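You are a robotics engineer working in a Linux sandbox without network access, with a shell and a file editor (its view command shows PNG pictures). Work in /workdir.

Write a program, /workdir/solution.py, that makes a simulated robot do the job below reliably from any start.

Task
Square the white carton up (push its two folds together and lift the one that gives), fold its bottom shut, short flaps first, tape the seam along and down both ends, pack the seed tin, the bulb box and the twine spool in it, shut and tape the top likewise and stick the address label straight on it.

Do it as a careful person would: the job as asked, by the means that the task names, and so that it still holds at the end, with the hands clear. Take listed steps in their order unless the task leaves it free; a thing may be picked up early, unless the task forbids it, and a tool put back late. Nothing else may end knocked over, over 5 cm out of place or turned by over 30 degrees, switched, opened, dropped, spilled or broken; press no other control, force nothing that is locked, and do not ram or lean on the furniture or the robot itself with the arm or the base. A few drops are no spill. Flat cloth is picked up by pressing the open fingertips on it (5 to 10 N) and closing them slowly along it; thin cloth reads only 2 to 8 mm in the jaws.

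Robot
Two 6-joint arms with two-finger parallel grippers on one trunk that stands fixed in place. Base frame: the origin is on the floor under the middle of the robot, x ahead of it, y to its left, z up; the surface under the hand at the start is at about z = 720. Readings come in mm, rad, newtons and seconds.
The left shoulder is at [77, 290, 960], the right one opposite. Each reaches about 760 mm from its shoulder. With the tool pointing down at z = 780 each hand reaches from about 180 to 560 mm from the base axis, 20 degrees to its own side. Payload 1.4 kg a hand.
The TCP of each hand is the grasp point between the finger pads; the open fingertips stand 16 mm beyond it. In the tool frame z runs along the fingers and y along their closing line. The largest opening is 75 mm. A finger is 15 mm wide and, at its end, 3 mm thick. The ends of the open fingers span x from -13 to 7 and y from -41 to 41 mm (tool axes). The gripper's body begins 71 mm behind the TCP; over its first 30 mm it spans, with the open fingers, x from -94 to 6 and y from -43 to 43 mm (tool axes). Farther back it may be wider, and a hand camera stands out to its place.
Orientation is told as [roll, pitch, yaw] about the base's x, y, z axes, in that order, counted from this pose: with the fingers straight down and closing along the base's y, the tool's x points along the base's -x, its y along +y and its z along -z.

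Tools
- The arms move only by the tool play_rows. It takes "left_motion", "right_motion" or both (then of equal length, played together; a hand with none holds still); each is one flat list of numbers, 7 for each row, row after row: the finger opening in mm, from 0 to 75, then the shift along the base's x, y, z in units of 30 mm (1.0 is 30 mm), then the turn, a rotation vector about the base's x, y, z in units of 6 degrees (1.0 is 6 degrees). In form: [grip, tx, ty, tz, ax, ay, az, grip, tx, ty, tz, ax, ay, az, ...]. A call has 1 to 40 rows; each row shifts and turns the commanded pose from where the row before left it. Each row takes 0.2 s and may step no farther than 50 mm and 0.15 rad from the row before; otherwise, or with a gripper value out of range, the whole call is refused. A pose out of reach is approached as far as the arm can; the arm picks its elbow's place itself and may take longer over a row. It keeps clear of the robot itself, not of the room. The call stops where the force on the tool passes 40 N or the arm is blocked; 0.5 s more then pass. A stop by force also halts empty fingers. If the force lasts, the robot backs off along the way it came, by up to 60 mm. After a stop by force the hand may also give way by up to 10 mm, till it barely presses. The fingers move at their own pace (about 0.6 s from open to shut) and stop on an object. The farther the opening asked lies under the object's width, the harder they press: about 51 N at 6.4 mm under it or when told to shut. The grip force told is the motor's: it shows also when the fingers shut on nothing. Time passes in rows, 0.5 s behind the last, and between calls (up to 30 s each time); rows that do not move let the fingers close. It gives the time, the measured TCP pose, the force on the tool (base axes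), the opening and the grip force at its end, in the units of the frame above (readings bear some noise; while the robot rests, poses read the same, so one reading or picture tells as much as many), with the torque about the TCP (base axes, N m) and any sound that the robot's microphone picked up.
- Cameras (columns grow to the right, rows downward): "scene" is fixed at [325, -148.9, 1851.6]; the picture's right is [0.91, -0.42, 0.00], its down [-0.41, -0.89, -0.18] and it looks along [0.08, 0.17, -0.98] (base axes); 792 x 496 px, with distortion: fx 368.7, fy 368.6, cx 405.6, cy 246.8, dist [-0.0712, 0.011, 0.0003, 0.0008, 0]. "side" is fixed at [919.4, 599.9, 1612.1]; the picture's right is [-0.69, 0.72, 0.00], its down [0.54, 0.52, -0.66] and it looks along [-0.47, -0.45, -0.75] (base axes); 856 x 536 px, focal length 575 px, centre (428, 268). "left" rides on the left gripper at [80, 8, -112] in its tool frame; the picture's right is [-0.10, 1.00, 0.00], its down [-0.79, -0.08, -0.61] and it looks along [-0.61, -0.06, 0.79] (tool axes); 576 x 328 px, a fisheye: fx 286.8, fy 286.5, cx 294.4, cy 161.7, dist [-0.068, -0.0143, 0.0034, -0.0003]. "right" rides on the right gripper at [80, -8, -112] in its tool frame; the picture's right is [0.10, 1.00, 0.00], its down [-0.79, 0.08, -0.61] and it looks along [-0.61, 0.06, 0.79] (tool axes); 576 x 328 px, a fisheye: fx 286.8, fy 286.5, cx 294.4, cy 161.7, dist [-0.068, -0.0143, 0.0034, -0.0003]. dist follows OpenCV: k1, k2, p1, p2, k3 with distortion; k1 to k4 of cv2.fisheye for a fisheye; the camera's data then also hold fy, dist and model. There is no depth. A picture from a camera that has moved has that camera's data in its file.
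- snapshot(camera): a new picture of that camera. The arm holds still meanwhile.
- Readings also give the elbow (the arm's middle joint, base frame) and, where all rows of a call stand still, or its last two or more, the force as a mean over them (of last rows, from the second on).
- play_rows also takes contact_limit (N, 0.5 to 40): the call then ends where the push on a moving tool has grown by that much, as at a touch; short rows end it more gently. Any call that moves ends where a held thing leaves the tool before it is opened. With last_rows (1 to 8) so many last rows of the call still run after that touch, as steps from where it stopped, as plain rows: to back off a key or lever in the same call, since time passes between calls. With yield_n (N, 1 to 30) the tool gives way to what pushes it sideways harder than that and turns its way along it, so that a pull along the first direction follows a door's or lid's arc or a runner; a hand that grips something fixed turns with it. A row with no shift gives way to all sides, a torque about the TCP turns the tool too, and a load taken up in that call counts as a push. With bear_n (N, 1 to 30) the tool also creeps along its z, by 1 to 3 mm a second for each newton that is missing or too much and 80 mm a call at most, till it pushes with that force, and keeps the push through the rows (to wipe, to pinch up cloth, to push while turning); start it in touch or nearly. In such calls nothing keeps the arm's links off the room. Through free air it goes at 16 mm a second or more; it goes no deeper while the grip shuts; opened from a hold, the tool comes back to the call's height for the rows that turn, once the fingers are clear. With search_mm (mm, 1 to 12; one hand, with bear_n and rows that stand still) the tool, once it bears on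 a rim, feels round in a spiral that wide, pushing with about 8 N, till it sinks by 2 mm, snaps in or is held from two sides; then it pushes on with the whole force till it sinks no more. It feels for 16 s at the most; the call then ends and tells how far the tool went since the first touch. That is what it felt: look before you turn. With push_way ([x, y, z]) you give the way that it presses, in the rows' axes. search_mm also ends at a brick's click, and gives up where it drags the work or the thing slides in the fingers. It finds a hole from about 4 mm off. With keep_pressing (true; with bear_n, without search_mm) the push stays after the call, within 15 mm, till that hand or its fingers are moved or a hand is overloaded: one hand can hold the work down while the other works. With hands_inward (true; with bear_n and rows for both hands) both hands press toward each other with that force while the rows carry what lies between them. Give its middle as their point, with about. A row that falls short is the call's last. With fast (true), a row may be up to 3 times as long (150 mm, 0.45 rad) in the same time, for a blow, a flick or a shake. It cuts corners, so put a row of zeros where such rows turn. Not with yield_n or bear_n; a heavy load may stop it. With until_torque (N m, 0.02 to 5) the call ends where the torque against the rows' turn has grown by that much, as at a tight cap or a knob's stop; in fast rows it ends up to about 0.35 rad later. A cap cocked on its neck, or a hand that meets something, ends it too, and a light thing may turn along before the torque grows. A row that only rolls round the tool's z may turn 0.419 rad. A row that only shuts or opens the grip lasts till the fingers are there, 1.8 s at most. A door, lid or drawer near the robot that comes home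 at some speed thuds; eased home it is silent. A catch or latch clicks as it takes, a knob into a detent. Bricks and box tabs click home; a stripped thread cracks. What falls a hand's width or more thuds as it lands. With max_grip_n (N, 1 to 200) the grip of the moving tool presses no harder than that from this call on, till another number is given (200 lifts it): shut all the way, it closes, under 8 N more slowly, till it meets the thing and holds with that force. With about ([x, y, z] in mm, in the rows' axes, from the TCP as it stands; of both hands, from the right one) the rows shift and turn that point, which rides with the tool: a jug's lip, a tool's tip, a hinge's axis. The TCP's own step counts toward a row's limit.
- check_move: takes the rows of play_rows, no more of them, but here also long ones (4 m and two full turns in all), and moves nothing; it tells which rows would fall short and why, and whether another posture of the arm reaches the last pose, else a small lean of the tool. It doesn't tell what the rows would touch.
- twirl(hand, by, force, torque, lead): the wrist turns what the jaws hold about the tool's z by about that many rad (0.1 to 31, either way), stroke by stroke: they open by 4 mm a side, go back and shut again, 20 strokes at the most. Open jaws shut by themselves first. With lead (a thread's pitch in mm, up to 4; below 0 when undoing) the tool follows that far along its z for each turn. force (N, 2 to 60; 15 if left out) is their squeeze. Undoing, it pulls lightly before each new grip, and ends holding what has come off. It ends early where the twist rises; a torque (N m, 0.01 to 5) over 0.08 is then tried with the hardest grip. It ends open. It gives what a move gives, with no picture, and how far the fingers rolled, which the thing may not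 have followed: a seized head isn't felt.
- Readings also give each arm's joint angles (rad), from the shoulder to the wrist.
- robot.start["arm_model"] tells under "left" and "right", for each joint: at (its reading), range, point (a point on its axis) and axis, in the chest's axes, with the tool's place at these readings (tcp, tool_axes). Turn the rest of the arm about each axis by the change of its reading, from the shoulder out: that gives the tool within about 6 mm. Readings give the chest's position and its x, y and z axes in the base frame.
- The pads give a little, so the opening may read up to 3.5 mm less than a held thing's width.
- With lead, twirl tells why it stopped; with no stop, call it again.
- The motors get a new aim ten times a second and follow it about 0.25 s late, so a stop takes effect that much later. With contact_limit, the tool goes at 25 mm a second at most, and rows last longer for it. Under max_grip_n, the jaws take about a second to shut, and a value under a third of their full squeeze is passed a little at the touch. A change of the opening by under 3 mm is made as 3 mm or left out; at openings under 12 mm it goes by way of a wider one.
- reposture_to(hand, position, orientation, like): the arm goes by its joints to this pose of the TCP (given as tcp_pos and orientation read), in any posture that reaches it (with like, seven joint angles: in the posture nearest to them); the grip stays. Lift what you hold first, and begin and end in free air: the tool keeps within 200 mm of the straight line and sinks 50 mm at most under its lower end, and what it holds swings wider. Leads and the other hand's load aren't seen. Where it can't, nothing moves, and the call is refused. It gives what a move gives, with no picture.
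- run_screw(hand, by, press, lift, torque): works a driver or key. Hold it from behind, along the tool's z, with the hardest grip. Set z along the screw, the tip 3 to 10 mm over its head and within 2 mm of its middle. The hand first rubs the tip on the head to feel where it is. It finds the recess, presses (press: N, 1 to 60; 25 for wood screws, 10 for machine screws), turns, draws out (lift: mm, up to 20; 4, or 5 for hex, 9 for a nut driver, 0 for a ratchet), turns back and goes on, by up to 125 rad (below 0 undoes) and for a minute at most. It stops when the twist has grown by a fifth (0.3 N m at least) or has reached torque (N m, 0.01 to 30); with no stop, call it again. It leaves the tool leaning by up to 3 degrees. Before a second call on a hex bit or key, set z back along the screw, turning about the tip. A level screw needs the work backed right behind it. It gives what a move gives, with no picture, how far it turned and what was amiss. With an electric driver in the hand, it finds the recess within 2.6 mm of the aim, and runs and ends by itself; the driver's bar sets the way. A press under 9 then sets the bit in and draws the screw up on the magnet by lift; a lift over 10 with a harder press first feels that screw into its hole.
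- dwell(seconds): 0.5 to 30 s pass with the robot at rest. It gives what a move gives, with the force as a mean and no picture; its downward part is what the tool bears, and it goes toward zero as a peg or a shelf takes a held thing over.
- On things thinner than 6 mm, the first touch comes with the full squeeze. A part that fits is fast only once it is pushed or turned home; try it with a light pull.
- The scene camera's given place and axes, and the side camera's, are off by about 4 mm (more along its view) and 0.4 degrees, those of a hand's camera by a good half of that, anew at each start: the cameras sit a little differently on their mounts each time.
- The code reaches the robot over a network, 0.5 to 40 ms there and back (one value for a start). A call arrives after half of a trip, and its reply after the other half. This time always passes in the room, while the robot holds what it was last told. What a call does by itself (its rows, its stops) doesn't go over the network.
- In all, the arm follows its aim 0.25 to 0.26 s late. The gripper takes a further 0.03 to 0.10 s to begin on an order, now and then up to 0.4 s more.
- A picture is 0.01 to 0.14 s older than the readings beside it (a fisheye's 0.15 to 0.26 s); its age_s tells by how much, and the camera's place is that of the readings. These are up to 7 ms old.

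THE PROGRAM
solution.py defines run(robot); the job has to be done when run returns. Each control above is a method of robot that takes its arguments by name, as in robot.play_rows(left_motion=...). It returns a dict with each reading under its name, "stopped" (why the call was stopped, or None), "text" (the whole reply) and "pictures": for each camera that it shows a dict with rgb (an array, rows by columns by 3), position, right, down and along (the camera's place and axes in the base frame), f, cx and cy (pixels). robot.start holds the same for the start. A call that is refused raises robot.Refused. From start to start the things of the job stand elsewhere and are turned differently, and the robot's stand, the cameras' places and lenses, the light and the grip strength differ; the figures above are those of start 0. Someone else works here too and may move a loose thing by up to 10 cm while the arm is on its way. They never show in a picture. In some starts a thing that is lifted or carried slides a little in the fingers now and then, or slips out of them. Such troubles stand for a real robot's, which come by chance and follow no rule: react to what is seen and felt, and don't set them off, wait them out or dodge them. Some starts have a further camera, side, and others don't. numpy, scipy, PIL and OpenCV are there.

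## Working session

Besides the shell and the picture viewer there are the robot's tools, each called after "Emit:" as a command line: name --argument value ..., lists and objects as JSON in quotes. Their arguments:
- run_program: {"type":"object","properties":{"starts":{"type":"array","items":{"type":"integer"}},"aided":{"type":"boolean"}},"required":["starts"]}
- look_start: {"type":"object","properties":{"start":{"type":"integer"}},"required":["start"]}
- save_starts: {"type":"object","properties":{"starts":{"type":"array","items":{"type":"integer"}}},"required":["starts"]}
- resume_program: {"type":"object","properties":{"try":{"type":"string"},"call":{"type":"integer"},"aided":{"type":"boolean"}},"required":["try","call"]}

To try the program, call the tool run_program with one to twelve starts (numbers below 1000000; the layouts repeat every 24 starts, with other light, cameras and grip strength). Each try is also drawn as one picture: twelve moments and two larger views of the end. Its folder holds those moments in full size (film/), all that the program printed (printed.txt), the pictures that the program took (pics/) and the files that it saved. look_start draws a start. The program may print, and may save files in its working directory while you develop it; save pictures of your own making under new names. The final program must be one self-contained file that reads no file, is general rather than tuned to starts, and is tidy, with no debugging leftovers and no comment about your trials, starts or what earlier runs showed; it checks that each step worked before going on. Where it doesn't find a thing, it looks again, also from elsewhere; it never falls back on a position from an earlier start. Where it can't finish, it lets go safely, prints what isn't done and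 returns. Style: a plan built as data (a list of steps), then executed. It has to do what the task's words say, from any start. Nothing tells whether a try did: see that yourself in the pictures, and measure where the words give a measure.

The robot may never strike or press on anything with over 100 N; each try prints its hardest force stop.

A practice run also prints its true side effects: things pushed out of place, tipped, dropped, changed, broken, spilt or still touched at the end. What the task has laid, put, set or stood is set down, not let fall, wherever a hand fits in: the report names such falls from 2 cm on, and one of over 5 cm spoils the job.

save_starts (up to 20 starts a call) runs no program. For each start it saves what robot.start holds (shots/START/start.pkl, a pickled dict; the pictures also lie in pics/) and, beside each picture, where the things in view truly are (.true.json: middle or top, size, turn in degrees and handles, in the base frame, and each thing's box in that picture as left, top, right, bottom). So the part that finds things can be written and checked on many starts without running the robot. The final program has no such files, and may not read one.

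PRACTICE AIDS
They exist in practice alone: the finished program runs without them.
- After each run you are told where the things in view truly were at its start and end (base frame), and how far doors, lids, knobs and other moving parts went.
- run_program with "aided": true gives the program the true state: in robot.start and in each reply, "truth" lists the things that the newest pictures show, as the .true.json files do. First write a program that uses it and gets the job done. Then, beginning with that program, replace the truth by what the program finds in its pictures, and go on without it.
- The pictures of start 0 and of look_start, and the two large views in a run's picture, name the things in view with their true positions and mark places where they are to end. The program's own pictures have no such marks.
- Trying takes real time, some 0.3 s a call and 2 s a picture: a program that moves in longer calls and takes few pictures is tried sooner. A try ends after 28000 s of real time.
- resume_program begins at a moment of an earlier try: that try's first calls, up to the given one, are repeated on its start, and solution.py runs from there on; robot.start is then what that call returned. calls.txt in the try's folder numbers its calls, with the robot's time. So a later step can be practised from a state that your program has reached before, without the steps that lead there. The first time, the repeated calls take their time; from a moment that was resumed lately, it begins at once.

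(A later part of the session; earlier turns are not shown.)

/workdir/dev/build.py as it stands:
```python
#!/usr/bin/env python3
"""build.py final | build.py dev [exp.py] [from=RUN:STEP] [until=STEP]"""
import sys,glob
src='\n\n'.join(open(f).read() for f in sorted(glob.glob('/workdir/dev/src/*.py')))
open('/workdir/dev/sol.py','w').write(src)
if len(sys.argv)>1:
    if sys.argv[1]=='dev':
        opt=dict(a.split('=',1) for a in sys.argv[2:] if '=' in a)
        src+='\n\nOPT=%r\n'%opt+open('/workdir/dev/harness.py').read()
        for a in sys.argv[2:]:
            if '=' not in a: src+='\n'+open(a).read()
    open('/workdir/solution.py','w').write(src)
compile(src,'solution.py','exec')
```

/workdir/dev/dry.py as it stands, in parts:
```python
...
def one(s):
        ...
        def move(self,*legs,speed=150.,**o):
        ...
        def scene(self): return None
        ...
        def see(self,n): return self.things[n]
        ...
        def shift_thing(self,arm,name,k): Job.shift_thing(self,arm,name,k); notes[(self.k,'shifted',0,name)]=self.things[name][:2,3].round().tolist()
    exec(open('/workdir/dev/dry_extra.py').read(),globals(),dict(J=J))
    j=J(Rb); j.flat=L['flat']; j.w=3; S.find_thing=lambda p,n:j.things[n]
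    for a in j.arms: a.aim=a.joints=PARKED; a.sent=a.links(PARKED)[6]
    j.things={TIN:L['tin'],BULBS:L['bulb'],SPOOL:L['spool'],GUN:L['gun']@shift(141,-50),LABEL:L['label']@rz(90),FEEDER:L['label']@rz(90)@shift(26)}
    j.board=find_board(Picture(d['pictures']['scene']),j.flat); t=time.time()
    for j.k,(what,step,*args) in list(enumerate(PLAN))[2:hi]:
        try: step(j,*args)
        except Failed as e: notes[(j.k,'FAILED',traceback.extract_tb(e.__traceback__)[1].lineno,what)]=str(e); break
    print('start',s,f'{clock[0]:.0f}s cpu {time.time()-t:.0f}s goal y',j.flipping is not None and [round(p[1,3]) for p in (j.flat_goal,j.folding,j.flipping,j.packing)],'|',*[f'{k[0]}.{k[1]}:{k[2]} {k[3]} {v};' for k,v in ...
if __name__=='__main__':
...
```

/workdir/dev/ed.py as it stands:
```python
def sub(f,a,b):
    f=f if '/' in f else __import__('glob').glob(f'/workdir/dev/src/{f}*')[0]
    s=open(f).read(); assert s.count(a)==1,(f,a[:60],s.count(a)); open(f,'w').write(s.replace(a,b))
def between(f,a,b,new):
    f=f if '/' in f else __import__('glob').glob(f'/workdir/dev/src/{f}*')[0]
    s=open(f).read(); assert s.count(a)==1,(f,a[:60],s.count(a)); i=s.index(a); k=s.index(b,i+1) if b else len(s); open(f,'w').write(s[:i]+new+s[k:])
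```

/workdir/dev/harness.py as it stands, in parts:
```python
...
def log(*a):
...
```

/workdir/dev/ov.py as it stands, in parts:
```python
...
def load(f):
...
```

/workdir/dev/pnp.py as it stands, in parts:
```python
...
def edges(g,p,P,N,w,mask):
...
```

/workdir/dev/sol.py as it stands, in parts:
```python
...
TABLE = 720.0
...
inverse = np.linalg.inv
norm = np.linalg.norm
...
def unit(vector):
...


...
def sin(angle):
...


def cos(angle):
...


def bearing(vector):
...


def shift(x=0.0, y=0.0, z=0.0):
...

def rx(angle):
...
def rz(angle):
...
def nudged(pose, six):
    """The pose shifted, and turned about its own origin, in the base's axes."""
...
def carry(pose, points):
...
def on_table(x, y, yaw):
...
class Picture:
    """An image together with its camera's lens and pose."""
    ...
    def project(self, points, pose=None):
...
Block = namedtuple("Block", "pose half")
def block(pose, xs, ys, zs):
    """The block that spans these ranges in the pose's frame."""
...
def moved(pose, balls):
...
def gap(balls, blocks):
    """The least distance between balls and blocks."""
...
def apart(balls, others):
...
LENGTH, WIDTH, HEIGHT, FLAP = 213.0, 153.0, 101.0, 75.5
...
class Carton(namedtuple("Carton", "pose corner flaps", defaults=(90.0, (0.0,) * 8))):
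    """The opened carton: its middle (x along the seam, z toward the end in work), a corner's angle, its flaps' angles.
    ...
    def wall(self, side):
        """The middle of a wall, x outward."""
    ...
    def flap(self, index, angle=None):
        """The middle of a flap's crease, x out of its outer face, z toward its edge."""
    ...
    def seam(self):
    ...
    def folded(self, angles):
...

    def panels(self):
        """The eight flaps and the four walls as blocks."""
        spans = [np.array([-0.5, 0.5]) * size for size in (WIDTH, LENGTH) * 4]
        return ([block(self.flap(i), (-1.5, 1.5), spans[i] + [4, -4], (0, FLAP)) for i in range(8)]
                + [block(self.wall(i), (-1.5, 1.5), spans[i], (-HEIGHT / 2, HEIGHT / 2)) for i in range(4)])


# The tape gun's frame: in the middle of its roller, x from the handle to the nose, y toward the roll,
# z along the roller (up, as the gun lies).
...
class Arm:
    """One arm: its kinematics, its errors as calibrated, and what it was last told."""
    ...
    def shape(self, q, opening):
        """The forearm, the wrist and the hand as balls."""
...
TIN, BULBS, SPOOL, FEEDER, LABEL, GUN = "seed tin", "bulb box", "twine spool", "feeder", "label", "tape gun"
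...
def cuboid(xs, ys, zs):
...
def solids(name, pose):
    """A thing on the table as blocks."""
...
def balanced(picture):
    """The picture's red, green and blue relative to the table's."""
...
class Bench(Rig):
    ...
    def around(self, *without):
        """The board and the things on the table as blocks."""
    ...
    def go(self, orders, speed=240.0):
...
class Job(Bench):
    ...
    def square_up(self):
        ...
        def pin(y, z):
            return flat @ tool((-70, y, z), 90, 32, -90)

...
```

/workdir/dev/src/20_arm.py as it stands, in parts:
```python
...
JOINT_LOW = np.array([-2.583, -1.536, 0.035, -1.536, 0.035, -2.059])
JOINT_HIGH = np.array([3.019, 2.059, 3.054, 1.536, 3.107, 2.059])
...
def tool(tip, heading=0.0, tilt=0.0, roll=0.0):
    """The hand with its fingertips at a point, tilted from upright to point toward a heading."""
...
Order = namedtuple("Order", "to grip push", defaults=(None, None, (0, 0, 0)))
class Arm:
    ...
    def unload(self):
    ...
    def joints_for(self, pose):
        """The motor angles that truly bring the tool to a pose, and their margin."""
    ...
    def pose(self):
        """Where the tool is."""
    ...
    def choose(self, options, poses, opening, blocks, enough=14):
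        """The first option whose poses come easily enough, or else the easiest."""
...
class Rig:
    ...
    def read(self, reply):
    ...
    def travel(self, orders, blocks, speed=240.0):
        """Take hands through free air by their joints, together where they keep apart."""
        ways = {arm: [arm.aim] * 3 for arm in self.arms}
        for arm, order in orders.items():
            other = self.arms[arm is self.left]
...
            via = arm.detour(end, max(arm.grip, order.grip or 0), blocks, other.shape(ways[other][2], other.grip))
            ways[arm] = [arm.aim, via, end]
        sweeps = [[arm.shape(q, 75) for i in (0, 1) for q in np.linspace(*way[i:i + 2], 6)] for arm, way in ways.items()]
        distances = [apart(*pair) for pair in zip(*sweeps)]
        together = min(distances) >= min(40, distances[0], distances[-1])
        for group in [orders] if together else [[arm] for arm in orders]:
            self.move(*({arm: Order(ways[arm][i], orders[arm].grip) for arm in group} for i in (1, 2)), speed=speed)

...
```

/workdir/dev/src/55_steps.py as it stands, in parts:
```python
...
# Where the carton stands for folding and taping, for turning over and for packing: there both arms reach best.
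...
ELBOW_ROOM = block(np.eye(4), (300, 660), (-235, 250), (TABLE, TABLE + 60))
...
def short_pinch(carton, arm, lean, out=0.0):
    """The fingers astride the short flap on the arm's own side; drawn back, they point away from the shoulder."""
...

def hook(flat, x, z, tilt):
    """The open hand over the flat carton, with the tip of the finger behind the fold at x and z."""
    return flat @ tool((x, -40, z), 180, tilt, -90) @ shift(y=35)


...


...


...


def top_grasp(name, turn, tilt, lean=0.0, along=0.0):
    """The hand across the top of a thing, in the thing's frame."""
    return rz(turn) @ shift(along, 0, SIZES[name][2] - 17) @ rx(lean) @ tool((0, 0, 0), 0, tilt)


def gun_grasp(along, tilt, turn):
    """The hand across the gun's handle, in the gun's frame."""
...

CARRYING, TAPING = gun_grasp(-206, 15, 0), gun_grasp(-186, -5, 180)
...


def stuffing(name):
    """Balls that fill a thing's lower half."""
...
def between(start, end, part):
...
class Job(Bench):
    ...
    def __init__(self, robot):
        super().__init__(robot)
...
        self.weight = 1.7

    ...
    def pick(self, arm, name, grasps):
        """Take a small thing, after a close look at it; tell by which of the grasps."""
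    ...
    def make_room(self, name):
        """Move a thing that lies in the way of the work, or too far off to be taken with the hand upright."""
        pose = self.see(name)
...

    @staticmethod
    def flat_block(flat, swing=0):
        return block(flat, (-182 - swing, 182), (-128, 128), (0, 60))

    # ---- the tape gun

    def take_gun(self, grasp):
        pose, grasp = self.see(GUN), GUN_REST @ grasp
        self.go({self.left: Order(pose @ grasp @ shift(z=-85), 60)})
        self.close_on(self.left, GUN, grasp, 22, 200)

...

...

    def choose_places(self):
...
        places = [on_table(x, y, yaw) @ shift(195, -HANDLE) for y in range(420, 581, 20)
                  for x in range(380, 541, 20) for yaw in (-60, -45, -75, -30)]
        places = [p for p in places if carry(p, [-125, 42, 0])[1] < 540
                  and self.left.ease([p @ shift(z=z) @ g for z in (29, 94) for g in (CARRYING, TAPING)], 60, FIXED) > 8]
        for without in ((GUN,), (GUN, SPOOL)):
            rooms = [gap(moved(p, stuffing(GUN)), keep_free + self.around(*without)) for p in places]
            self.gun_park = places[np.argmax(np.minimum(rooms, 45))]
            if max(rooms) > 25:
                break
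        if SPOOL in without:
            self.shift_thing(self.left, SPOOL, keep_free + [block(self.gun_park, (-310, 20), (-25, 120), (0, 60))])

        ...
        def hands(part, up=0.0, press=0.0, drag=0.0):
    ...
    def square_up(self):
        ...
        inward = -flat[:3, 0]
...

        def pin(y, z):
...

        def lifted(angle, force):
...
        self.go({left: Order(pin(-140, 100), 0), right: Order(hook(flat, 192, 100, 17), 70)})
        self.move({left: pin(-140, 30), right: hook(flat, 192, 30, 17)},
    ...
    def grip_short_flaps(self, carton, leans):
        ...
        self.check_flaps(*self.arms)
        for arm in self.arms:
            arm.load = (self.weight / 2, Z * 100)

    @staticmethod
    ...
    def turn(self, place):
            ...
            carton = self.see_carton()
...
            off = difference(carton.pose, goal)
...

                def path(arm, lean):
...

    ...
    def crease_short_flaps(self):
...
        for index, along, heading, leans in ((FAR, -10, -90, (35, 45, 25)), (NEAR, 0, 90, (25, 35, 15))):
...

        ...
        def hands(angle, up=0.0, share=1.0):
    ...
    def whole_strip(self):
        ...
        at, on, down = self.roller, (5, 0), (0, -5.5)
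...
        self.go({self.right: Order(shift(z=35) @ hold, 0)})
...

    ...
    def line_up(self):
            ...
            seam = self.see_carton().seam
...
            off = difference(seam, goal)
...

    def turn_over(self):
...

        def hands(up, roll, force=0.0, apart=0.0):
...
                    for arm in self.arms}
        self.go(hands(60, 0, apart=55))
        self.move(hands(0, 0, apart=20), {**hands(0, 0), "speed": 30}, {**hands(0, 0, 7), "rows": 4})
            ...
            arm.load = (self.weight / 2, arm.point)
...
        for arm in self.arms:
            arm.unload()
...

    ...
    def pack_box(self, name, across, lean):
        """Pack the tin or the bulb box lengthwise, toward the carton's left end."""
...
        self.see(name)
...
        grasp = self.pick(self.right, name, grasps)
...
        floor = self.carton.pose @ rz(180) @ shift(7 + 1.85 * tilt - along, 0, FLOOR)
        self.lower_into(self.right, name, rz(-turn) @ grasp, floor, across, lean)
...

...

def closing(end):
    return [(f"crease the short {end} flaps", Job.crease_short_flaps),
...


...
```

```bash
cd /workdir; python3 - <<'E'
import sys; sys.path.insert(0,'dev')
from ed import *
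sub('55','FOLDING, FLIPPING, PACKING = (485, 20, 44), (465, 0, 90), (450, -20, 108)','FOLDING, FLIPPING, PACKING = on_table(485, 20, 44), on_table(465, 0, 90), on_table(450, -20, 108)')
sub('55','''def top_grasp(''','''def hook(flat, x, z, tilt):
    """The open hand over the flat carton, with the tip of the finger behind the fold at x and z."""
    return flat @ tool((x, -40, z), 180, tilt, -90) @ shift(y=35)


def hooked_up(flat, angle):
    return hook(flat, 28 + 150 * cos(angle), 150 * sin(angle) - angle / 10, np.interp(angle, [0, 30, 90, 140], [17, 30, 40, 50]))


def spindle(carton, arm, up, roll, apart=0.0):
    """The shut fingertips on the end wall on the arm's own side, with the carton raised and rolled between them."""
    pivot = shift(z=up) @ carton.wall(1 - arm.side) @ shift(1.5 + apart, -4 * arm.side, -25)
    return pivot @ rx(-45 * arm.side) @ tool((0, 0, 0), 180, 71 - apart / 2, arm.side * (165 - roll))


def holding(carton):
    """The shut fingertips on the top, well beside the seam."""
    return carton.seam @ tool((-55, -60, 1), 48, 75)


def top_grasp(''')
between('55','''def hook(flat, x, z, tilt):
    """The open hand over the flat carton, with the tip of the finger behind the fold at x and z."""
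    return flat @ tool((x, -40, z), 180, tilt, -90) @ shift(y=35)


def closing''','def closing','')
sub('55','''CARRYING, TAPING = gun_grasp(-206, 15, 0), gun_grasp(-186, -5, 180)
''','''CARRYING, TAPING = gun_grasp(-206, 15, 0), gun_grasp(-186, -5, 180)
# The hand is nearly as long as the carton; its tilt and the place of its grip shift a box toward one end.
BOX_GRIPS = [(turn, tilt, 0, along) for tilt, along in ((-18, 12), (-8, 20), (0, 26), (10, 30)) for turn in (0, 180)]
ROLLING = ((50, 0), (55, 30), (50, 60), (40, 90), (28, 135), (10, 184), (-27, 184))
''')
sub('55','self.gun_home = self.gun_park = self.gun_grasp = self.flat_goal = None','self.gun_home = self.gun_park = self.gun_grasp = None\n        self.flat_goal = self.folding = self.flipping = self.packing = None')
between('55','        pose = self.see(name)\n        reach','    @staticmethod\n    def flat_block','''        pose = self.see(name)
        ease = max(self.right.ease([shift(z=z) @ pose @ top_grasp(name, *grip) for z in (0, 65)], 75,
                                   self.around(name, TIN)) for grip in BOX_GRIPS)
        if gap(moved(pose, stuffing(name)), [ELBOW_ROOM]) < 0 or ease < 6:
            feeder = block(self.things[FEEDER], (-130, 90), (-95, 95), (0, 75))
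            self.shift_thing(self.right, name, [ELBOW_ROOM, self.flat_block(self.flat), feeder])

''')
between('55','    def choose_places','        places = [on_table(x, y, yaw) @ shift(195','''    def clear_of_feeder(self, place, height, hands):
        """The place, swung round the robot until the carton and the right hand have room beside the feeder."""
        feeder = self.around(GUN, SPOOL, TIN, BULBS)

        def room(pose):
            corners = np.c_[carry(pose, cuboid((-LENGTH / 2, LENGTH / 2), (-WIDTH / 2, WIDTH / 2), [70])), np.full(9, 20)]
            return min(12, gap(corners, feeder), self.right.ease(hands(Carton(pose @ shift(z=height))), 0, feeder))
        return max((shift(60) @ rz(angle) @ shift(-60) @ place for angle in range(0, 19, 2)), key=room)

    def choose_places(self):
        """Where to work on the carton, and where to lay the gun so that the hand can take it either way round."""
        right = self.right
        self.flat_goal = right.choose([on_table(530, y, -90 - (y - 20) / 4) for y in range(30, 141, 10)],
                                      lambda flat: [hook(flat, 192, 0, 17), hooked_up(flat, 139)], 70, self.around(GUN, SPOOL))
        self.folding = self.clear_of_feeder(FOLDING, HEIGHT / 2, lambda carton: [holding(carton)])
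        self.packing = self.clear_of_feeder(PACKING, HEIGHT / 2, lambda carton: [short_pinch(carton, right, 20)])
        self.flipping = self.clear_of_feeder(FLIPPING, HEIGHT / 2 + FLAP,
                                             lambda carton: [spindle(carton, right, *stage) for stage in ROLLING])
        keep_free = [self.flat_block(self.flat), self.flat_block(self.flat_goal, 55),
                     block(self.flipping, (0, 255), (-100, 80), (0, 60))]
''')
sub('55','keep_free + solids(GUN, self.gun_park))','keep_free + [block(self.gun_park, (-310, 20), (-25, 120), (0, 60))])')
between('55','            tilt = np.interp(angle, [0, 30, 90','        self.go({left: Order(pin','''            return {right: Order(hooked_up(flat, angle), push=force * inward)}
''')
sub('55','goal = shift(*place[:2], carton.pose[2, 3]) @ rz(place[2])','goal = shift(z=carton.pose[2, 3] - TABLE) @ place')
sub('55','goal = shift(*FLIPPING[:2], seam[2, 3]) @ rz(FLIPPING[2])','goal = shift(z=seam[2, 3] - TABLE) @ self.flipping')
s=open('dev/src/55_steps.py').read().replace('self.turn(FOLDING)','self.turn(self.folding)').replace('self.turn(PACKING)','self.turn(self.packing)'); open('dev/src/55_steps.py','w').write(s)
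sub('55','hold = self.carton.seam @ tool((-55, -60, 1), 48, 75)','hold = holding(self.carton)')
between('55','            walls = {arm: shift(z=up)','        self.go(hands(60, 0, apart','''            return {arm: Order(spindle(carton, arm, up, roll, apart), 0, -force * carton.wall(1 - arm.side)[:3, 0])
                    for arm in self.arms}
''')
between('55','        self.move(hands(50, 0, 7), speed=50)','        for arm in self.arms:\n            arm.unload()\n        self.move({**hands(-27','''        self.move(*(hands(up, roll, 7) for up, roll in ROLLING[:-1]), {**hands(*ROLLING[-1], 7), "speed": 40}, speed=65)
''')
between('55','        # The hand is nearly as long as the carton; its tilt and the place of the grip','        floor = self.carton.pose @ rz(180)','''        grasps = [top_grasp(name, *grip) for grip in BOX_GRIPS]
        grasp = self.pick(self.right, name, grasps)
        turn, tilt, _, along = next(grip for grip, g in zip(BOX_GRIPS, grasps) if g is grasp)
''')
sub('20','end = order.to if order.to.ndim == 1 else arm.joints_for(order.to)[0]\n','end = np.clip(order.to if order.to.ndim == 1 else arm.joints_for(order.to)[0], JOINT_LOW + 0.03, JOINT_HIGH - 0.03)\n')
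sub('dev/dry.py',"j.flat_goal is not None and j.flat_goal[1,3],","j.flipping is not None and [round(p[1,3]) for p in (j.flat_goal,j.folding,j.flipping,j.packing)],")
E
cat > dev/drysum.py <<'E'
import re
for l in sorted(open('/workdir/v/dry.txt'),key=lambda l:int(l.split()[1])):
    h,t=l.split('|'); it=[x.strip() for x in t.split(';') if x.strip()]; d={}
    for x in it:
        if re.match(r'(7.square_up:\d+ apart \d|8.grip.* r:m7 -2|(11|20).fold_long.* apart \d|17.lower.* l:m7|22.stick.* r:label|.* gap \d\d|.*m\d 0.0[23])',x): continue
        x=re.sub(r':\d+ ',' ',x); k,v=x.rsplit(' ',1)
        try: d[k]=min(d.get(k,99),float(v))
        except ValueError: d[k]=v
    print(h.split()[1],h[h.index(' y')+2:],'|','; '.join(f'{k} {v}'.replace('.0,',',').removesuffix('.0') for k,v in d.items()))
E
python3 dev/build.py; OMP_NUM_THREADS=1 python3 dev/dry.py > v/dry.txt; python3 dev/drysum.py
```

```text
0  [30, 20, 0, -20]  | 3.shifted seed tin [400, -320.0]; 7.square_up apart -1
1  [30, 20, 28, -20]  | 7.square_up apart -1; 14.turn_over r:feeder 1; 15.close_on r:label 5
2  [30, 20, 0, -20]  | 2.shifted bulb box [480, -460.0]; 3.shifted seed tin [440, -320.0]; 7.square_up apart -1; 17.pick l:m7 -0
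3  [30, 20, 0, -20]  | 7.square_up apart -1
4  [60, 79, 98, -20]  | 2.shifted bulb box [480, -440.0]; 3.close_on r:label -4; 3.shifted seed tin [400, -540.0]; 4.shifted twine spool [420, 440.0]; 7.square_up apart -8
5  [30, 20, 0, -20]  | 7.square_up apart -1
6  [70, 93, 112, -20]  | 3.close_on r:label 6; 3.shifted seed tin [420, -520.0]; 4.shifted twine spool [400, 420.0]; 7.square_up apart -8
7  [30, 20, 14, -20]  | 3.shifted seed tin [440, -520.0]; 7.square_up apart -1; 14.turn_over r:feeder 6; 15.pick r:m7 -0.11
8  [40, 20, 70, -20]  | 3.close_on r:label 5; 3.shifted seed tin [400, -420.0]; 4.shifted twine spool [400, 380.0]; 7.square_up apart -4
9  [30, 20, 0, -20]  | 2.shifted bulb box [480, -500.0]; 7.square_up apart -1
10  [80, 122, 125, -6]  | 2.shifted bulb box [480, -480.0]; 7.square_up r:feeder -12; 7.square_up apart -8; 7.square_up r:m7 0.01; 13.slide r:m7 -0.02; 14.turn_over r:feeder -4; 22.stick_label r:body 3
11  [60, 20, 0, -20]  | 3.shifted seed tin [400, -320.0]; 7.square_up apart -8
12  [30, 20, 42, -20]  | 7.square_up apart -1
13  [30, 20, 0, -20]  | 7.square_up apart -1
14  [60, 20, 98, -20]  | 3.shifted seed tin [400, -380.0]; 4.shifted twine spool [400, 460.0]; 7.square_up apart -8
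15  [40, 20, 70, -20]  | 7.square_up apart -4
16  [30, 20, 42, -20]  | 7.square_up apart -1
17  [30, 20, 0, -20]  | 3.shifted seed tin [460, -540.0]; 7.square_up apart -1
18  [50, 35, 70, -20]  | 7.square_up apart -7; 14.turn_over r:feeder -1
19  [30, 20, 0, -20]  | 3.shifted seed tin [400, -320.0]; 7.square_up apart -1
20  [50, 20, 0, -20]  | 3.shifted seed tin [420, -320.0]; 6.slide gap 1; 7.square_up apart -7
21  [70, 20, 112, -20]  | 3.shifted seed tin [400, -320.0]; 6.slide r:m7 -0.03; 7.square_up apart -8; 14.turn_over r:label 6; 21.whole_strip r:label 2
22  [30, 20, 0, -20]  | 7.square_up apart -1
23  [30, 20, 70, -20]  | 3.shifted seed tin [400, -500.0]; 4.shifted twine spool [400, 380.0]; 7.square_up apart -1
```

```bash
cd /workdir; python3 - <<'E'
import pickle
for r in ('033','074'):
    c=[x for x in pickle.load(open(f'runs/{r}_start9/calls.pkl','rb')) if x[1]=='snapshot' and x[2]['camera']=='scene'][-1]
    print(r,c[0])
    for t in c[3]['truth']:
        if 'carton' in t['name'] or 'goal' in t['name']: print({k:v for k,v in t.items() if k not in('box','boxes')})
E
cat > dev/s13.py <<'E'
import sys; sys.path.insert(0,'/workdir/dev')
from sol import *
L,R=Arm('left',1),Arm('right',-1)
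for y in (30,70):
  flat=on_table(530,y,-90-(y-20)/4)
  for x,h,t,r in ((-70,90,32,-90),(-85,90,32,-90),(-70,75,32,-75),(-70,90,38,-90),(-70,70,36,-70)):
    q,m=L.joints_for(flat@tool((x,-118,4),h,t,r)); a=L.shape(q,0)
    print(y,(x,h,t,r),round(m,2),[round(apart(a,R.shape(R.joints_for(hooked_up(flat,k))[0],70))) for k in (60,75,95,117,139)])
E
python3 dev/s13.py
```

```text
033 85
{'name': 'white carton', 'centre': [533.0, 93.0, 722.0], 'size': [210.0, 101.0, 4.0], 'yaw': -92.0, 'tilt': 0, 'foot_top_z': [720.0, 724.0]}
074 305
{'name': 'white carton', 'centre': [572.0, -6.0, 772.0], 'size': [210.0, 101.0, 4.0], 'yaw': -99.0, 'tilt': 90, 'foot_top_z': [722.0, 823.0]}
{'name': 'white carton inside', 'top': [496.0, 6.0, 728.0], 'size': [198.0, 138.0], 'yaw': -99.0}
30 (-70, 90, 32, -90) 0.9 [99, 93, 65, 25, -1]
30 (-85, 90, 32, -90) 0.85 [105, 94, 75, 32, -2]
30 (-70, 75, 32, -75) 0.81 [105, 96, 78, 33, -2]
30 (-70, 90, 38, -90) 0.82 [108, 105, 79, 42, 18]
30 (-70, 70, 36, -70) 0.72 [114, 102, 90, 48, 13]
70 (-70, 90, 32, -90) 0.7 [99, 88, 72, 28, -8]
70 (-85, 90, 32, -90) 0.68 [108, 92, 82, 39, -4]
70 (-70, 75, 32, -75) 0.66 [105, 95, 81, 42, 0]
70 (-70, 90, 38, -90) 0.61 [108, 105, 84, 43, 11]
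70 (-70, 70, 36, -70) 0.6 [114, 102, 90, 58, 17]
```

```bash
cd /workdir; python3 - <<'E'
import pickle
for r in ('033','065','074'):
    cs=[x for x in pickle.load(open(f'runs/{r}_start9/calls.pkl','rb')) if x[1]=='snapshot']
    print(r,[(c[0],c[2]['camera'],len(c[3]['truth'])) for c in cs][-6:])
    c=max(cs[-3:],key=lambda c:len(c[3]['truth']))
    if r!='074':
      for t in c[3]['truth']: print({k:v for k,v in t.items() if k not in('box','boxes','size')})
E
```

```text
033 [(93, 'side', 16), (95, 'side', 16), (97, 'side', 16), (99, 'side', 16), (101, 'side', 16), (103, 'side', 16)]
{'name': 'white carton', 'centre': [589.0, 152.0, 722.0], 'yaw': -98.0, 'tilt': 0, 'foot_top_z': [720.0, 724.0]}
{'name': 'seed tin', 'centre': [467.0, -377.0, 734.0], 'yaw': -94.0, 'tilt': 0, 'foot_top_z': [720.0, 748.0]}
{'name': 'bulb box', 'centre': [556.0, -482.0, 740.0], 'yaw': -179.0, 'tilt': 0, 'foot_top_z': [720.0, 760.0]}
{'name': 'twine spool', 'centre': [499.0, 547.0, 740.0], 'yaw': 79.0, 'tilt': 0, 'foot_top_z': [720.0, 760.0]}
{'name': 'address label', 'centre': [635.0, -251.0, 795.0], 'yaw': -99.0, 'tilt': 0, 'foot_top_z': [794.0, 796.0]}
{'name': 'white carton back bottom flap', 'centre': [487.0, 58.0, 828.0], 'handles': [[453.0, 29.0, 825.0]], 'moves': 'turns', 'axis': [-0.13, -0.99, 0.0], 'pivot': [524.0, 53.0, 831.0], 'now': 5.1, 'shut_open': [90.0, 0.0]}
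{'name': 'white carton right bottom flap', 'centre': [483.0, 5.0, 774.0], 'handles': [[456.0, 25.0, 757.0]], 'moves': 'turns', 'axis': [0.1, 0.7, -0.7], 'pivot': [521.0, 0.0, 775.0], 'now': -1.6, 'shut_open': [90.0, 0.0]}
{'name': 'white carton back wall', 'centre': [575.0, 47.0, 831.0], 'moves': 'turns', 'axis': [-0.99, 0.13, 0.0], 'pivot': [561.0, -57.0, 830.0], 'now': 135.2, 'shut_open': [90.0, 0.0]}
{'name': 'white carton right wall', 'centre': [568.0, -6.0, 775.0], 'moves': 'turns', 'axis': [-0.99, 0.13, 0.0], 'pivot': [575.0, 48.0, 724.0], 'now': 44.8, 'shut_open': [90.0, 0.0]}
{'name': 'white carton front bottom flap', 'centre': [501.0, 164.0, 722.0], 'handles': [[476.0, 201.0, 722.0]], 'moves': 'turns', 'axis': [0.13, 0.99, 0.0], 'pivot': [539.0, 159.0, 722.0], 'now': 0.4, 'shut_open': [90.0, 0.0]}
{'name': 'white carton left bottom flap', 'centre': [511.0, 215.0, 777.0], 'handles': [[480.0, 201.0, 793.0]], 'moves': 'turns', 'axis': [-0.1, -0.7, 0.7], 'pivot': [549.0, 211.0, 778.0], 'now': 2.1, 'shut_open': [90.0, 0.0]}
{'name': 'white carton back top flap', 'centre': [663.0, 35.0, 832.0], 'handles': [[692.0, 31.0, 832.0]], 'moves': 'turns', 'axis': [0.13, 0.99, 0.0], 'pivot': [625.0, 40.0, 832.0], 'now': 0.0, 'shut_open': [90.0, 0.0]}
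{'name': 'white carton right top flap', 'centre': [652.0, -17.0, 775.0], 'handles': [[681.0, -21.0, 776.0]], 'moves': 'turns', 'axis': [-0.1, -0.7, 0.7], 'pivot': [614.0, -12.0, 775.0], 'now': -0.0, 'shut_open': [90.0, 0.0]}
{'name': 'white carton left wall', 'centre': [596.0, 205.0, 778.0], 'moves': 'turns', 'axis': [-0.99, 0.13, 0.0], 'pivot': [588.0, 151.0, 830.0], 'now': 44.8, 'shut_open': [90.0, 0.0]}
{'name': 'white carton front top flap', 'centre': [677.0, 140.0, 722.0], 'handles': [[706.0, 137.0, 722.0]], 'moves': 'turns', 'axis': [-0.13, -0.99, 0.0], 'pivot': [639.0, 145.0, 722.0], 'now': 0.2, 'shut_open': [90.0, 0.0]}
{'name': 'white carton left top flap', 'centre': [680.0, 194.0, 778.0], 'handles': [[709.0, 190.0, 778.0]], 'moves': 'turns', 'axis': [0.1, 0.7, -0.7], 'pivot': [642.0, 199.0, 778.0], 'now': 0.0, 'shut_open': [90.0, 0.0]}
065 [(242, 'scene', 16), (243, 'side', 16), (245, 'scene', 16), (246, 'side', 16), (248, 'scene', 16), (249, 'side', 16)]
{'name': 'white carton', 'centre': [456.0, 68.0, 846.0], 'yaw': -133.0, 'tilt': 90, 'foot_top_z': [796.0, 897.0]}
{'name': 'seed tin', 'centre': [467.0, -377.0, 734.0], 'yaw': -94.0, 'tilt': 0, 'foot_top_z': [720.0, 748.0]}
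{'name': 'white carton inside', 'top': [512.0, 16.0, 891.0], 'yaw': -133.0}
{'name': 'bulb box', 'centre': [556.0, -482.0, 740.0], 'yaw': -179.0, 'tilt': 0, 'foot_top_z': [720.0, 760.0]}
{'name': 'twine spool', 'centre': [499.0, 547.0, 740.0], 'yaw': 79.0, 'tilt': 0, 'foot_top_z': [720.0, 760.0]}
{'name': 'address label', 'centre': [635.0, -251.0, 795.0], 'yaw': -99.0, 'tilt': 0, 'foot_top_z': [794.0, 796.0]}
{'name': 'white carton right bottom flap', 'centre': [466.0, -35.0, 893.0], 'handles': [[469.0, 4.0, 893.0]], 'moves': 'turns', 'axis': [-0.73, 0.68, 0.0], 'pivot': [440.0, -63.0, 893.0], 'now': 90.0, 'shut_open': [90.0, 0.0]}
{'name': 'red tape gun', 'centre': [637.0, 151.0, 1118.0], 'yaw': -132.0, 'tilt': 92, 'foot_top_z': [956.0, 1281.0], 'handles': [[683.0, 200.0, 1185.0]]}
{'name': 'white carton right wall', 'centre': [440.0, -63.0, 846.0], 'moves': 'turns', 'axis': [0.0, 0.0, 1.0], 'pivot': [386.0, -10.0, 846.0], 'now': 89.9, 'shut_open': [90.0, 0.0]}
{'name': 'white carton front bottom flap', 'centre': [484.0, 42.0, 897.0], 'handles': [[529.0, 47.0, 897.0]], 'moves': 'turns', 'axis': [0.68, 0.73, 0.0], 'pivot': [456.0, 68.0, 897.0], 'now': 90.3, 'shut_open': [90.0, 0.0]}
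{'name': 'white carton back bottom flap', 'centre': [541.0, -10.0, 897.0], 'handles': [[496.0, -15.0, 897.0]], 'moves': 'turns', 'axis': [-0.68, -0.73, 0.0], 'pivot': [569.0, -36.0, 897.0], 'now': 90.3, 'shut_open': [90.0, 0.0]}
{'name': 'white carton back wall', 'centre': [569.0, -36.0, 846.0], 'moves': 'turns', 'axis': [0.0, 0.0, 1.0], 'pivot': [496.0, -112.0, 846.0], 'now': 90.1, 'shut_open': [90.0, 0.0]}
{'name': 'white carton right top flap', 'centre': [440.0, -63.0, 762.0], 'handles': [[440.0, -63.0, 732.0]], 'moves': 'turns', 'axis': [0.73, -0.68, 0.0], 'pivot': [440.0, -63.0, 800.0], 'now': 0.0, 'shut_open': [90.0, 0.0]}
{'name': 'white carton left bottom flap', 'centre': [559.0, 66.0, 893.0], 'handles': [[557.0, 28.0, 893.0]], 'moves': 'turns', 'axis': [0.73, -0.68, 0.0], 'pivot': [585.0, 94.0, 893.0], 'now': 90.0, 'shut_open': [90.0, 0.0]}
{'name': 'white carton front top flap', 'centre': [457.0, 68.0, 758.0], 'handles': [[457.0, 67.0, 728.0]], 'moves': 'turns', 'axis': [-0.68, -0.73, 0.0], 'pivot': [456.0, 68.0, 796.0], 'now': 0.8, 'shut_open': [90.0, 0.0]}
{'name': 'white carton back top flap', 'centre': [569.0, -36.0, 758.0], 'handles': [[568.0, -35.0, 728.0]], 'moves': 'turns', 'axis': [0.68, 0.73, 0.0], 'pivot': [569.0, -36.0, 796.0], 'now': 1.0, 'shut_open': [90.0, 0.0]}
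074 [(296, 'side', 16), (298, 'side', 16), (300, 'side', 16), (302, 'side', 16), (305, 'scene', 6), (306, 'side', 6)]
```

```bash
cd /workdir; python3 - <<'E'
import sys; sys.path.insert(0,'dev')
from ed import *
sub('55','return flat @ tool((-70, y, z), 90, 32, -90)','return flat @ tool((-70, y, z), 80, 35, -80)')
E
python3 - <<'E'
import pickle,glob,os
for d in sorted(glob.glob('/workdir/runs/0[3-7]*')):
    try: cs=[x for x in pickle.load(open(d+'/calls.pkl','rb')) if x[1]=='snapshot' and x[2]['camera']=='scene']
    except Exception: continue
    print(os.path.basename(d)[:3]+os.path.basename(d)[9:],len(glob.glob(d+'/pics/*scene.png')),[len(c[3].get('truth',[])) for c in cs],end='; ')
E
```

```text
0309 2 [5]; 0319 2 [5]; 0329 3 [5, 5]; 0339 3 [5, 5]; 0349 0 []; 0359 1 [5]; 0369 2 [5, 6]; 0379 1 [5]; 0389 2 [5, 6]; 0390 8 [6, 6, 6, 6, 7, 7, 8]; 03917 8 [5, 5, 5, 5, 6, 6, 6]; 0392 8 [5, 5, 5, 5, 6, 6, 5]; 0400 6 [7, 16, 16, 16, 16, 7]; 0410 9 [6, 16, 16, 16, 16, 16, 16, 16, 16]; 0420 5 [6, 16, 16, 16, 16]; 0430 1 [6]; 0449 1 [5]; 0459 2 [5, 6]; 0469 1 [6]; 0479 1 [6]; 0489 0 []; 0499 6 [16, 16, 16, 16, 16, 6]; 0509 3 [16, 15, 15]; 0519 6 [16, 16, 16, 16, 16, 12]; 0529 7 [11, 16, 16, 16, 16, 16]; 0539 0 []; 0549 4 [6, 6, 16, 16]; 0559 10 [6, 6, 16, 16, 16, 16, 16, 16, 16, 16]; 0569 9 [6, 16, 16, 16, 16, 16, 16, 16, 16]; 0579 1 [6]; 0589 1 [6]; 0599 8 [6, 16, 16, 16, 16, 6, 16, 16]; 0609 16 [6, 16, 16, 16, 16, 16, 6, 16, 16, 16, 16, 16, 16, 16, 16, 9]; 0619 17 [6, 16, 16, 16, 16, 16, 16, 6, 16, 16, 16, 16, 16, 16, 16, 16, 6]; 0629 6 [6, 16, 16, 6, 11]; 0639 11 [10, 16, 16, 16, 16, 16, 16, 16, 16, 16, 16]; 0649 15 [9, 16, 16, 16, 16, 16, 16, 16, 16, 16, 16, 16, 16, 16, 16]; 0659 18 [6, 16, 16, 6, 11, 11, 16, 16, 16, 16, 16, 16, 16, 16, 16, 16, 16]; 0669 8 [16, 16, 16,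 16, 16, 16, 16]; 0679 12 [16, 16, 16, 16, 16, 16, 16, 16, 16, 16, 16]; 0689 6 [16, 16, 16, 16, 16]; 0699 5 [16, 16, 16, 12, 6]; 0709 4 [6, 6, 6]; 0719 3 [6, 6]; 0729 5 [6, 16, 16, 6]; 0739 3 [6, 6]; 0749 3 [6, 6]; 0759 3 [6, 16]; 0769 6 [6, 16, 16, 16, 6]; 
```

```bash
cd /workdir; cat > dev/pic.py <<'E'
import sys,json,glob,pickle; sys.path.insert(0,'/workdir/dev')
from sol import *
from PIL import Image
def load(f):
    d=json.load(open(f[:-4]+'.json')); d['rgb']=np.array(Image.open(f).convert('RGB')); return Picture(d)
def scenes(run): return sorted(glob.glob(f'/workdir/runs/{run}_*/pics/*scene.png'),key=lambda f:int(f.split('/')[-1].split('_')[0]))
def crop(p,ctr,r=66,k=3):
    u,v=p.project(np.array(ctr,float)).astype(int); im=cv2.resize(p.rgb[v-r:v+r,u-r:u+r],None,fx=k,fy=k,interpolation=cv2.INTER_CUBIC)
    return im,(lambda P:(p.project(P)-[u-r,v-r]+.5)*k-.5)
def sheet(ims,cols=4,out='a'):
    ims=list(ims); ims+=[ims[0]*0]*(-len(ims)%cols); Image.fromarray(np.vstack([np.hstack(ims[i:i+cols]) for i in range(0,len(ims),cols)])).save(f'/workdir/v/{out}.png')
E
python3 - <<'E'
import sys; sys.path.insert(0,'/workdir/dev')
from pic import *
fs=[sorted(glob.glob(f'/workdir/runs/039_start{s}/pics/*scene.png'))[-2] for s in (0,2,17)]+[scenes('045')[-1],scenes('061')[1],scenes('061')[8],scenes('061')[-1],scenes('062')[-1],scenes('065')[4],scenes('065')[9],scenes('070')[-1],scenes('074')[-1]]
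sheet([crop(load(f),[500,30,850],70,2.6)[0] for f in fs])
E
```

```text
(no output)
```

View /workdir/v/a.png

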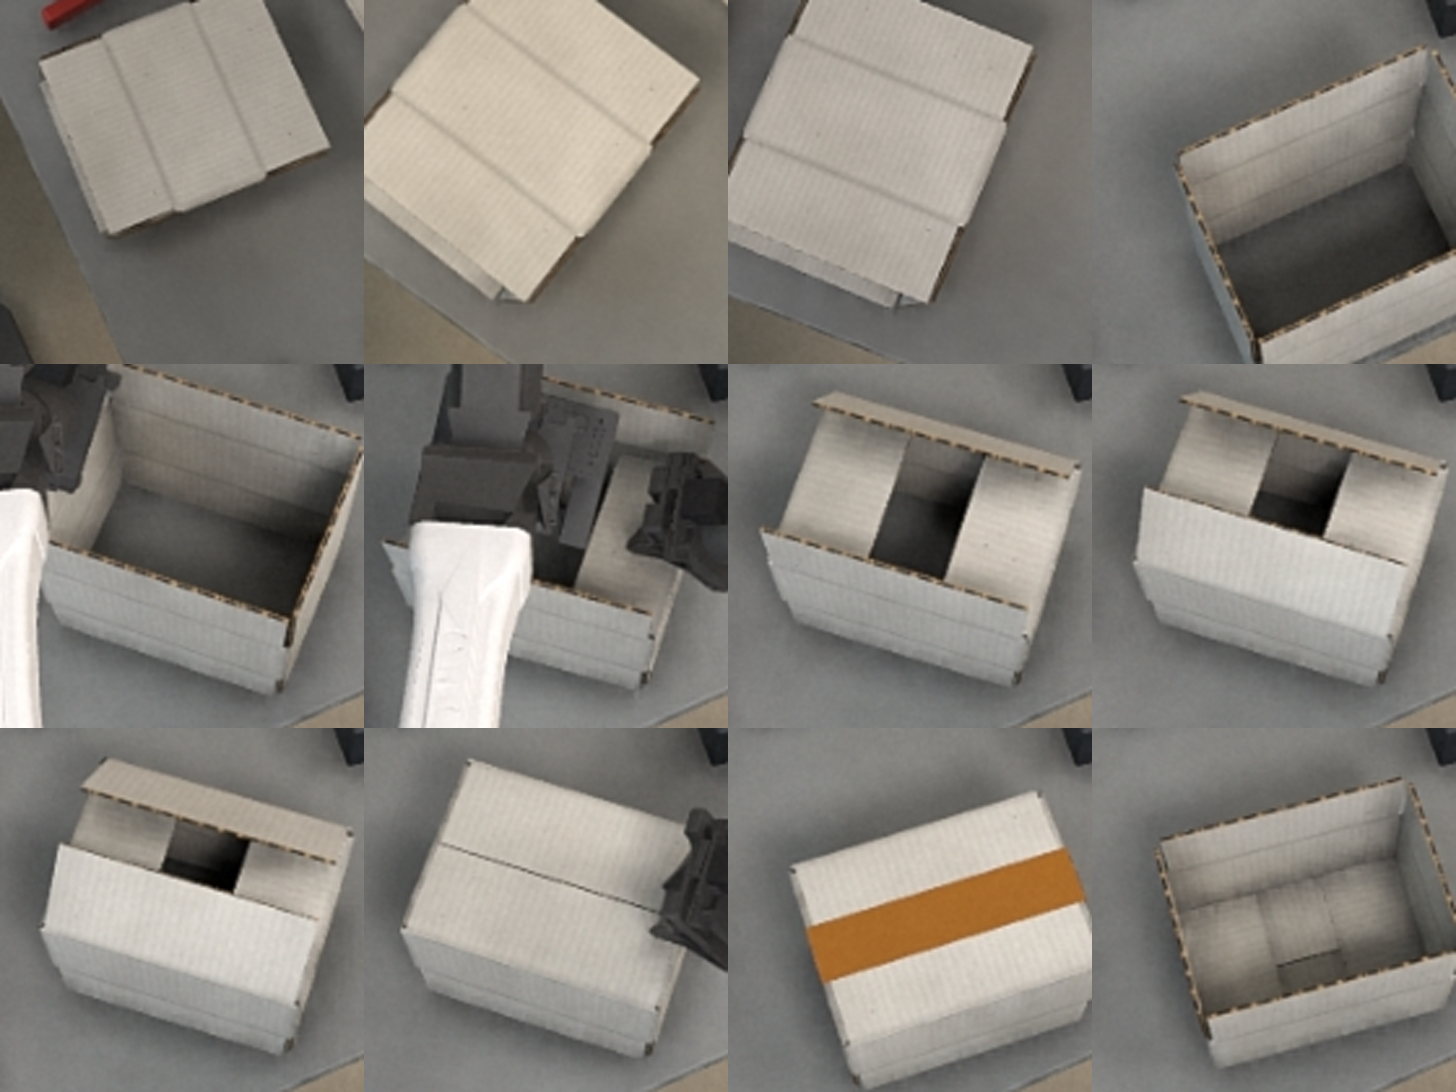

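```bash
cd /workdir; cat > dev/src/40_carton.py <<'E'
# ---------------------------------------------------------------- the opened carton

def tape_mask(picture):
    r, g, b = balanced(picture)
    return ndimage.binary_opening((r > 1.9 * b) & (g > 1.35 * b) & (r > 0.25), np.ones((2, 2)))


def covered(picture, balls):
    """The pixels that some balls hide."""
    mask = np.zeros(picture.grey.shape, np.uint8)
    radii = (balls[:, 3] + 9) * picture.focal[0] / norm(balls[:, :3] - picture.pose[:3, 3], axis=1)
    for pixel, radius in zip(picture.project(balls[:, :3]).astype(int).tolist(), radii):
        cv2.circle(mask, pixel, int(radius + 1), 1, -1)
    return mask > 0


def edge_maps(picture, hidden):
    """For twelve directions, how much each pixel speaks for (above 0) or against an edge or a line along it."""
    image = np.log(picture.rgb[..., 2].astype(np.float32) + 25)
    unknown = hidden | ndimage.binary_dilation(ndimage.binary_erosion(tape_mask(picture)), iterations=4)
    u, v = np.meshgrid(np.arange(-6, 7), np.arange(-6, 7))
    maps = []
    for angle in range(0, 180, 15):
        along, across = (u * cos(angle) + v * sin(angle)) / 2.5, (v * cos(angle) - u * sin(angle)) / 0.95
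        bell = np.exp(-(along ** 2 + across ** 2) / 2)
        step, line = (cv2.filter2D(image, -1, bell * (shape - np.average(shape, weights=bell)) / bell.sum())
                      for shape in (across, across ** 2))
        energy = np.hypot(step, line)
        maps.append(np.where(unknown, 0, energy / (energy + 0.06) - 0.22))
    return np.float32(maps)


def rim(panel):
    """Points round a panel, as pairs 1 mm apart along its edges."""
    _, y, z = panel.half
    corners = np.array([(0, y, -z), (0, y, z), (0, -y, z), (0, -y, -z), (0, y, -z)])[:5 if z > FLAP / 2 else 4]
    return carry(panel.pose, np.vstack([np.linspace([a, a + unit(b - a)], [b, b + unit(b - a)], int(norm(b - a) / 12) + 2)[1:-1]
                                        for a, b in zip(corners, corners[1:])]))


def in_sight(points, eye, panels):
    """Which points no panel hides from the eye."""
    seen = np.ones(len(points), bool)
    for panel in panels:
        start, end = carry(inverse(panel.pose), points), carry(inverse(panel.pose), eye)
        crossing = start + (end - start) * (start[:, :1] / (start[:, :1] - end[0]))
        seen &= (start[:, 0] * np.sign(end[0]) > -1) | (abs(crossing) > panel.half).any(1)
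    return seen


def fit_carton(picture, maps, carton, expected, steps, counts):
    """The best-matching carton on a grid of shifts, turns and shears, each flap at its best angle; and its score."""
    shifts, turns, shears, swings = (step * np.arange(-count, count + 1) for step, count in zip(steps, counts))
    shifts = np.array([(x, y, 0) for x in shifts for y in shifts])
    maps = ndimage.maximum_filter(maps, (1, 3, 3)) if steps[0] > 4 else maps
    angles = [np.unique(np.clip(angle + swings, -25, 92)) for angle in carton.flaps[:4]]
    best = (-np.inf,)
    for shear in shears:
        sheared = carton.sheared(carton.corner + shear)
        panels = sheared.panels()
        parts = list(enumerate(panels))[4:] + [(i, sheared.flap_panel(i, a)) for i in range(4) for a in angles[i]]
        rims = [rim(panel) for _, panel in parts]
        rims = [r[in_sight(r[:, 0], picture.pose[:3, 3], panels[:i] + panels[i + 1:])] for (i, _), r in zip(parts, rims)]
        members = np.repeat(np.eye(len(rims), dtype=np.float32), [len(r) for r in rims], 0)
        for turn in turns:
            pose = nudged(sheared.pose, np.array([0, 0, 0, 0, 0, turn]))
            points = carry(pose @ inverse(sheared.pose), np.vstack(rims))
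            direction = np.round(bearing(np.diff(picture.project(points), axis=1)[:, 0].T) / 15) % 12
            pixels = picture.project(points[:, 0] + shifts[:, None]).clip(0, np.array(maps.shape[:0:-1]) - 1)
            pixels[..., 1] += direction * maps.shape[1]
            scores = cv2.remap(maps.reshape(-1, maps.shape[2]), np.float32(pixels), None, cv2.INTER_LINEAR) @ members
            body, *flaps = np.split(scores, np.cumsum([8, *map(len, angles[:3])]), 1)
            flaps = [score - np.minimum(abs(a - usual) / 12, 2.5) for score, a, usual in zip(flaps, angles, expected.flaps)]
            total = body.sum(1) + sum(score.max(1) for score in flaps) - abs(sheared.corner - expected.corner) / 5
            at = total.argmax()
            if total[at] > best[0]:
                found = sheared.folded({i: float(angles[i][flaps[i][at].argmax()]) for i in range(4)})
                best = total[at], found._replace(pose=shift(*shifts[at]) @ pose)
    return best


def find_carton(picture, expected, balls):
    """The carton in a picture from above, near to how it is expected; or None. The balls may hide parts of it."""
    maps = edge_maps(picture, covered(picture, balls))
    fits = []
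    for first in (((8, 4, 0, 0), (17, 9, 0, 0)), ((6, 3, 0, 6), (5, 4, 0, 16))):
        carton = expected
        for steps, counts in (first, ((2.5, 1.5, 3, 3), (3, 2, 2, 30)), ((1.5, 1, 2, 2), (2, 1, 2, 4)), ((0.7, 0.4, 0.7, 1), (2, 2, 1, 2))):
            score, carton = fit_carton(picture, maps, carton, expected, steps, counts)
        fits.append((score, carton))
    score, carton = max(fits, key=lambda fit: fit[0])
    find_carton.last = [round(float(fit[0])) for fit in fits]
    return carton if score > 20 else None
E
python3 - <<'E'
import sys; sys.path.insert(0,'dev')
from ed import *
between('15','    def panels(self):','# The tape gun','''    def sheared(self, corner):
        """With another corner angle; lying on its side, it stays on the table."""
        rise = (sin(corner) - sin(self.corner)) * WIDTH / 2 * abs(self.pose[2, 1])
        return self._replace(pose=shift(z=rise) @ self.pose, corner=corner)

    def flap_panel(self, index, angle=None):
        half = (WIDTH, LENGTH)[index % 2] / 2 - 3
        return block(self.flap(index, angle), (-1.5, 1.5), (-half, half), (0, FLAP))

    def panels(self):
        """The eight flaps and the four walls as blocks."""
        return ([self.flap_panel(i) for i in range(8)]
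                + [Block(self.wall(i), np.array([3, (WIDTH, LENGTH)[i % 2], HEIGHT]) / 2) for i in range(4)])


''')
sub('40','[:5 if z > FLAP / 2 else 4]','[:5 if 2 * z > FLAP + 1 else 4]')
E
python3 dev/build.py; cat >> dev/pic.py <<'E'
def overlay(p,c,txt='',r=70,k=2.6):
    im,px=crop(p,c.pose[:3,3],r,k); P=c.panels()
    for i,b in enumerate(P):
        q=rim(b)[:,0]; q=q[in_sight(q,p.pose[:3,3],P[:i]+P[i+1:])]
        for u in px(q): cv2.circle(im,tuple(np.int32(u*16)),20,(255,0,0) if i<4 else (0,90,255),-1,cv2.LINE_AA,4)
    cv2.putText(im,txt,(2,12),0,.42,(255,255,0)); return im
E
cat > dev/t_carton0.py <<'E'
import sys; sys.path.insert(0,'/workdir/dev')
from pic import *
import sol
def lying(x,y,yaw): return Carton(on_table(x,y,yaw) @ shift(-75, 0, 1.5) @ rx(90) @ rz(180) @ rz(79) @ shift(-WIDTH / 2) @ rz(-79), 79)
def tall(x,y,h,f=(0,0,0,0),c=88): return Carton(shift(x,y,846)@rz(h),c,tuple(f)+(0,)*4)
cases=[(sorted(glob.glob(f'/workdir/runs/039_start{s}/pics/*scene.png'))[-2],lying(522,19,-90)) for s in (0,2,17)]+[(scenes('045')[-1],tall(465,10,90)),(scenes('061')[0],tall(485,20,44)),(scenes('061')[7],tall(485,20,44,(22,0,22,0))),(scenes('061')[-1],tall(485,20,44,(88,0,88,32))),(scenes('062')[-1],tall(485,20,44,(88,0,88,32))),(scenes('065')[4],tall(400,60,54,(88,45,88,45))),(scenes('065')[9],tall(485,20,44,(90,)*4)),(scenes('070')[-1],tall(465,0,90,(90,)*4)),(scenes('074')[-1],Carton(shift(465,0,772.5)@rz(90),90,(0,)*4+(90,)*4))]
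ims=[]
for f,g in cases:
    p=load(f); t=time.time(); c=find_carton(p,g,np.array([[0,0,0,1.]])) or g
    print(f[14:17],f'{time.time()-t:.1f}s',find_carton.last,c.pose[:3,3].round(),round(bearing(c.pose[:,0]),1),round(c.corner,1),np.round(c.flaps[:4])); ims.append(overlay(p,c))
sheet(ims)
E
OMP_NUM_THREADS=1 python3 dev/t_carton0.py
```

```text
039 2.9s [118, 118] [534. 118. 797.] 87.6 81.3 [1. 0. 2. 0.]
039 2.9s [113, 112] [532.  99. 796.] 87.5 77.7 [2. 2. 0. 0.]
039 2.9s [117, 117] [531.  94. 796.] 88.9 77.7 [2. 2. 1. 0.]
045 3.5s [111, 111] [439.  -1. 846.] 91.5 88.0 [1. 0. 0. 1.]
061 3.6s [110, 109] [495.  26. 846.] 40.9 87.3 [-2. -1.  2.  1.]
061 3.5s [107, 106] [501.  15. 846.] 50.9 83.7 [17.  0. 23. -1.]
061 3.2s [102, 102] [509.  13. 846.] 49.0 88.7 [79.  0. 83. 31.]
062 3.2s [101, 101] [508.  12. 846.] 47.9 90.0 [81. 32. 81. 29.]
065 3.0s [101, 17] [507.  14. 846.] 48.3 89.3 [10. 45. 81. 43.]
065 3.0s [89, 84] [505.  17. 846.] 48.0 90.3 [12. 86. -1. 89.]
070 3.1s [74, 74] [474.  14. 846.] 84.0 90.3 [ 0. 90. 12. 20.]
074 3.5s [102, 101] [489.   7. 772.] 81.4 92.0 [ 0.  1. -1.  1.]
```

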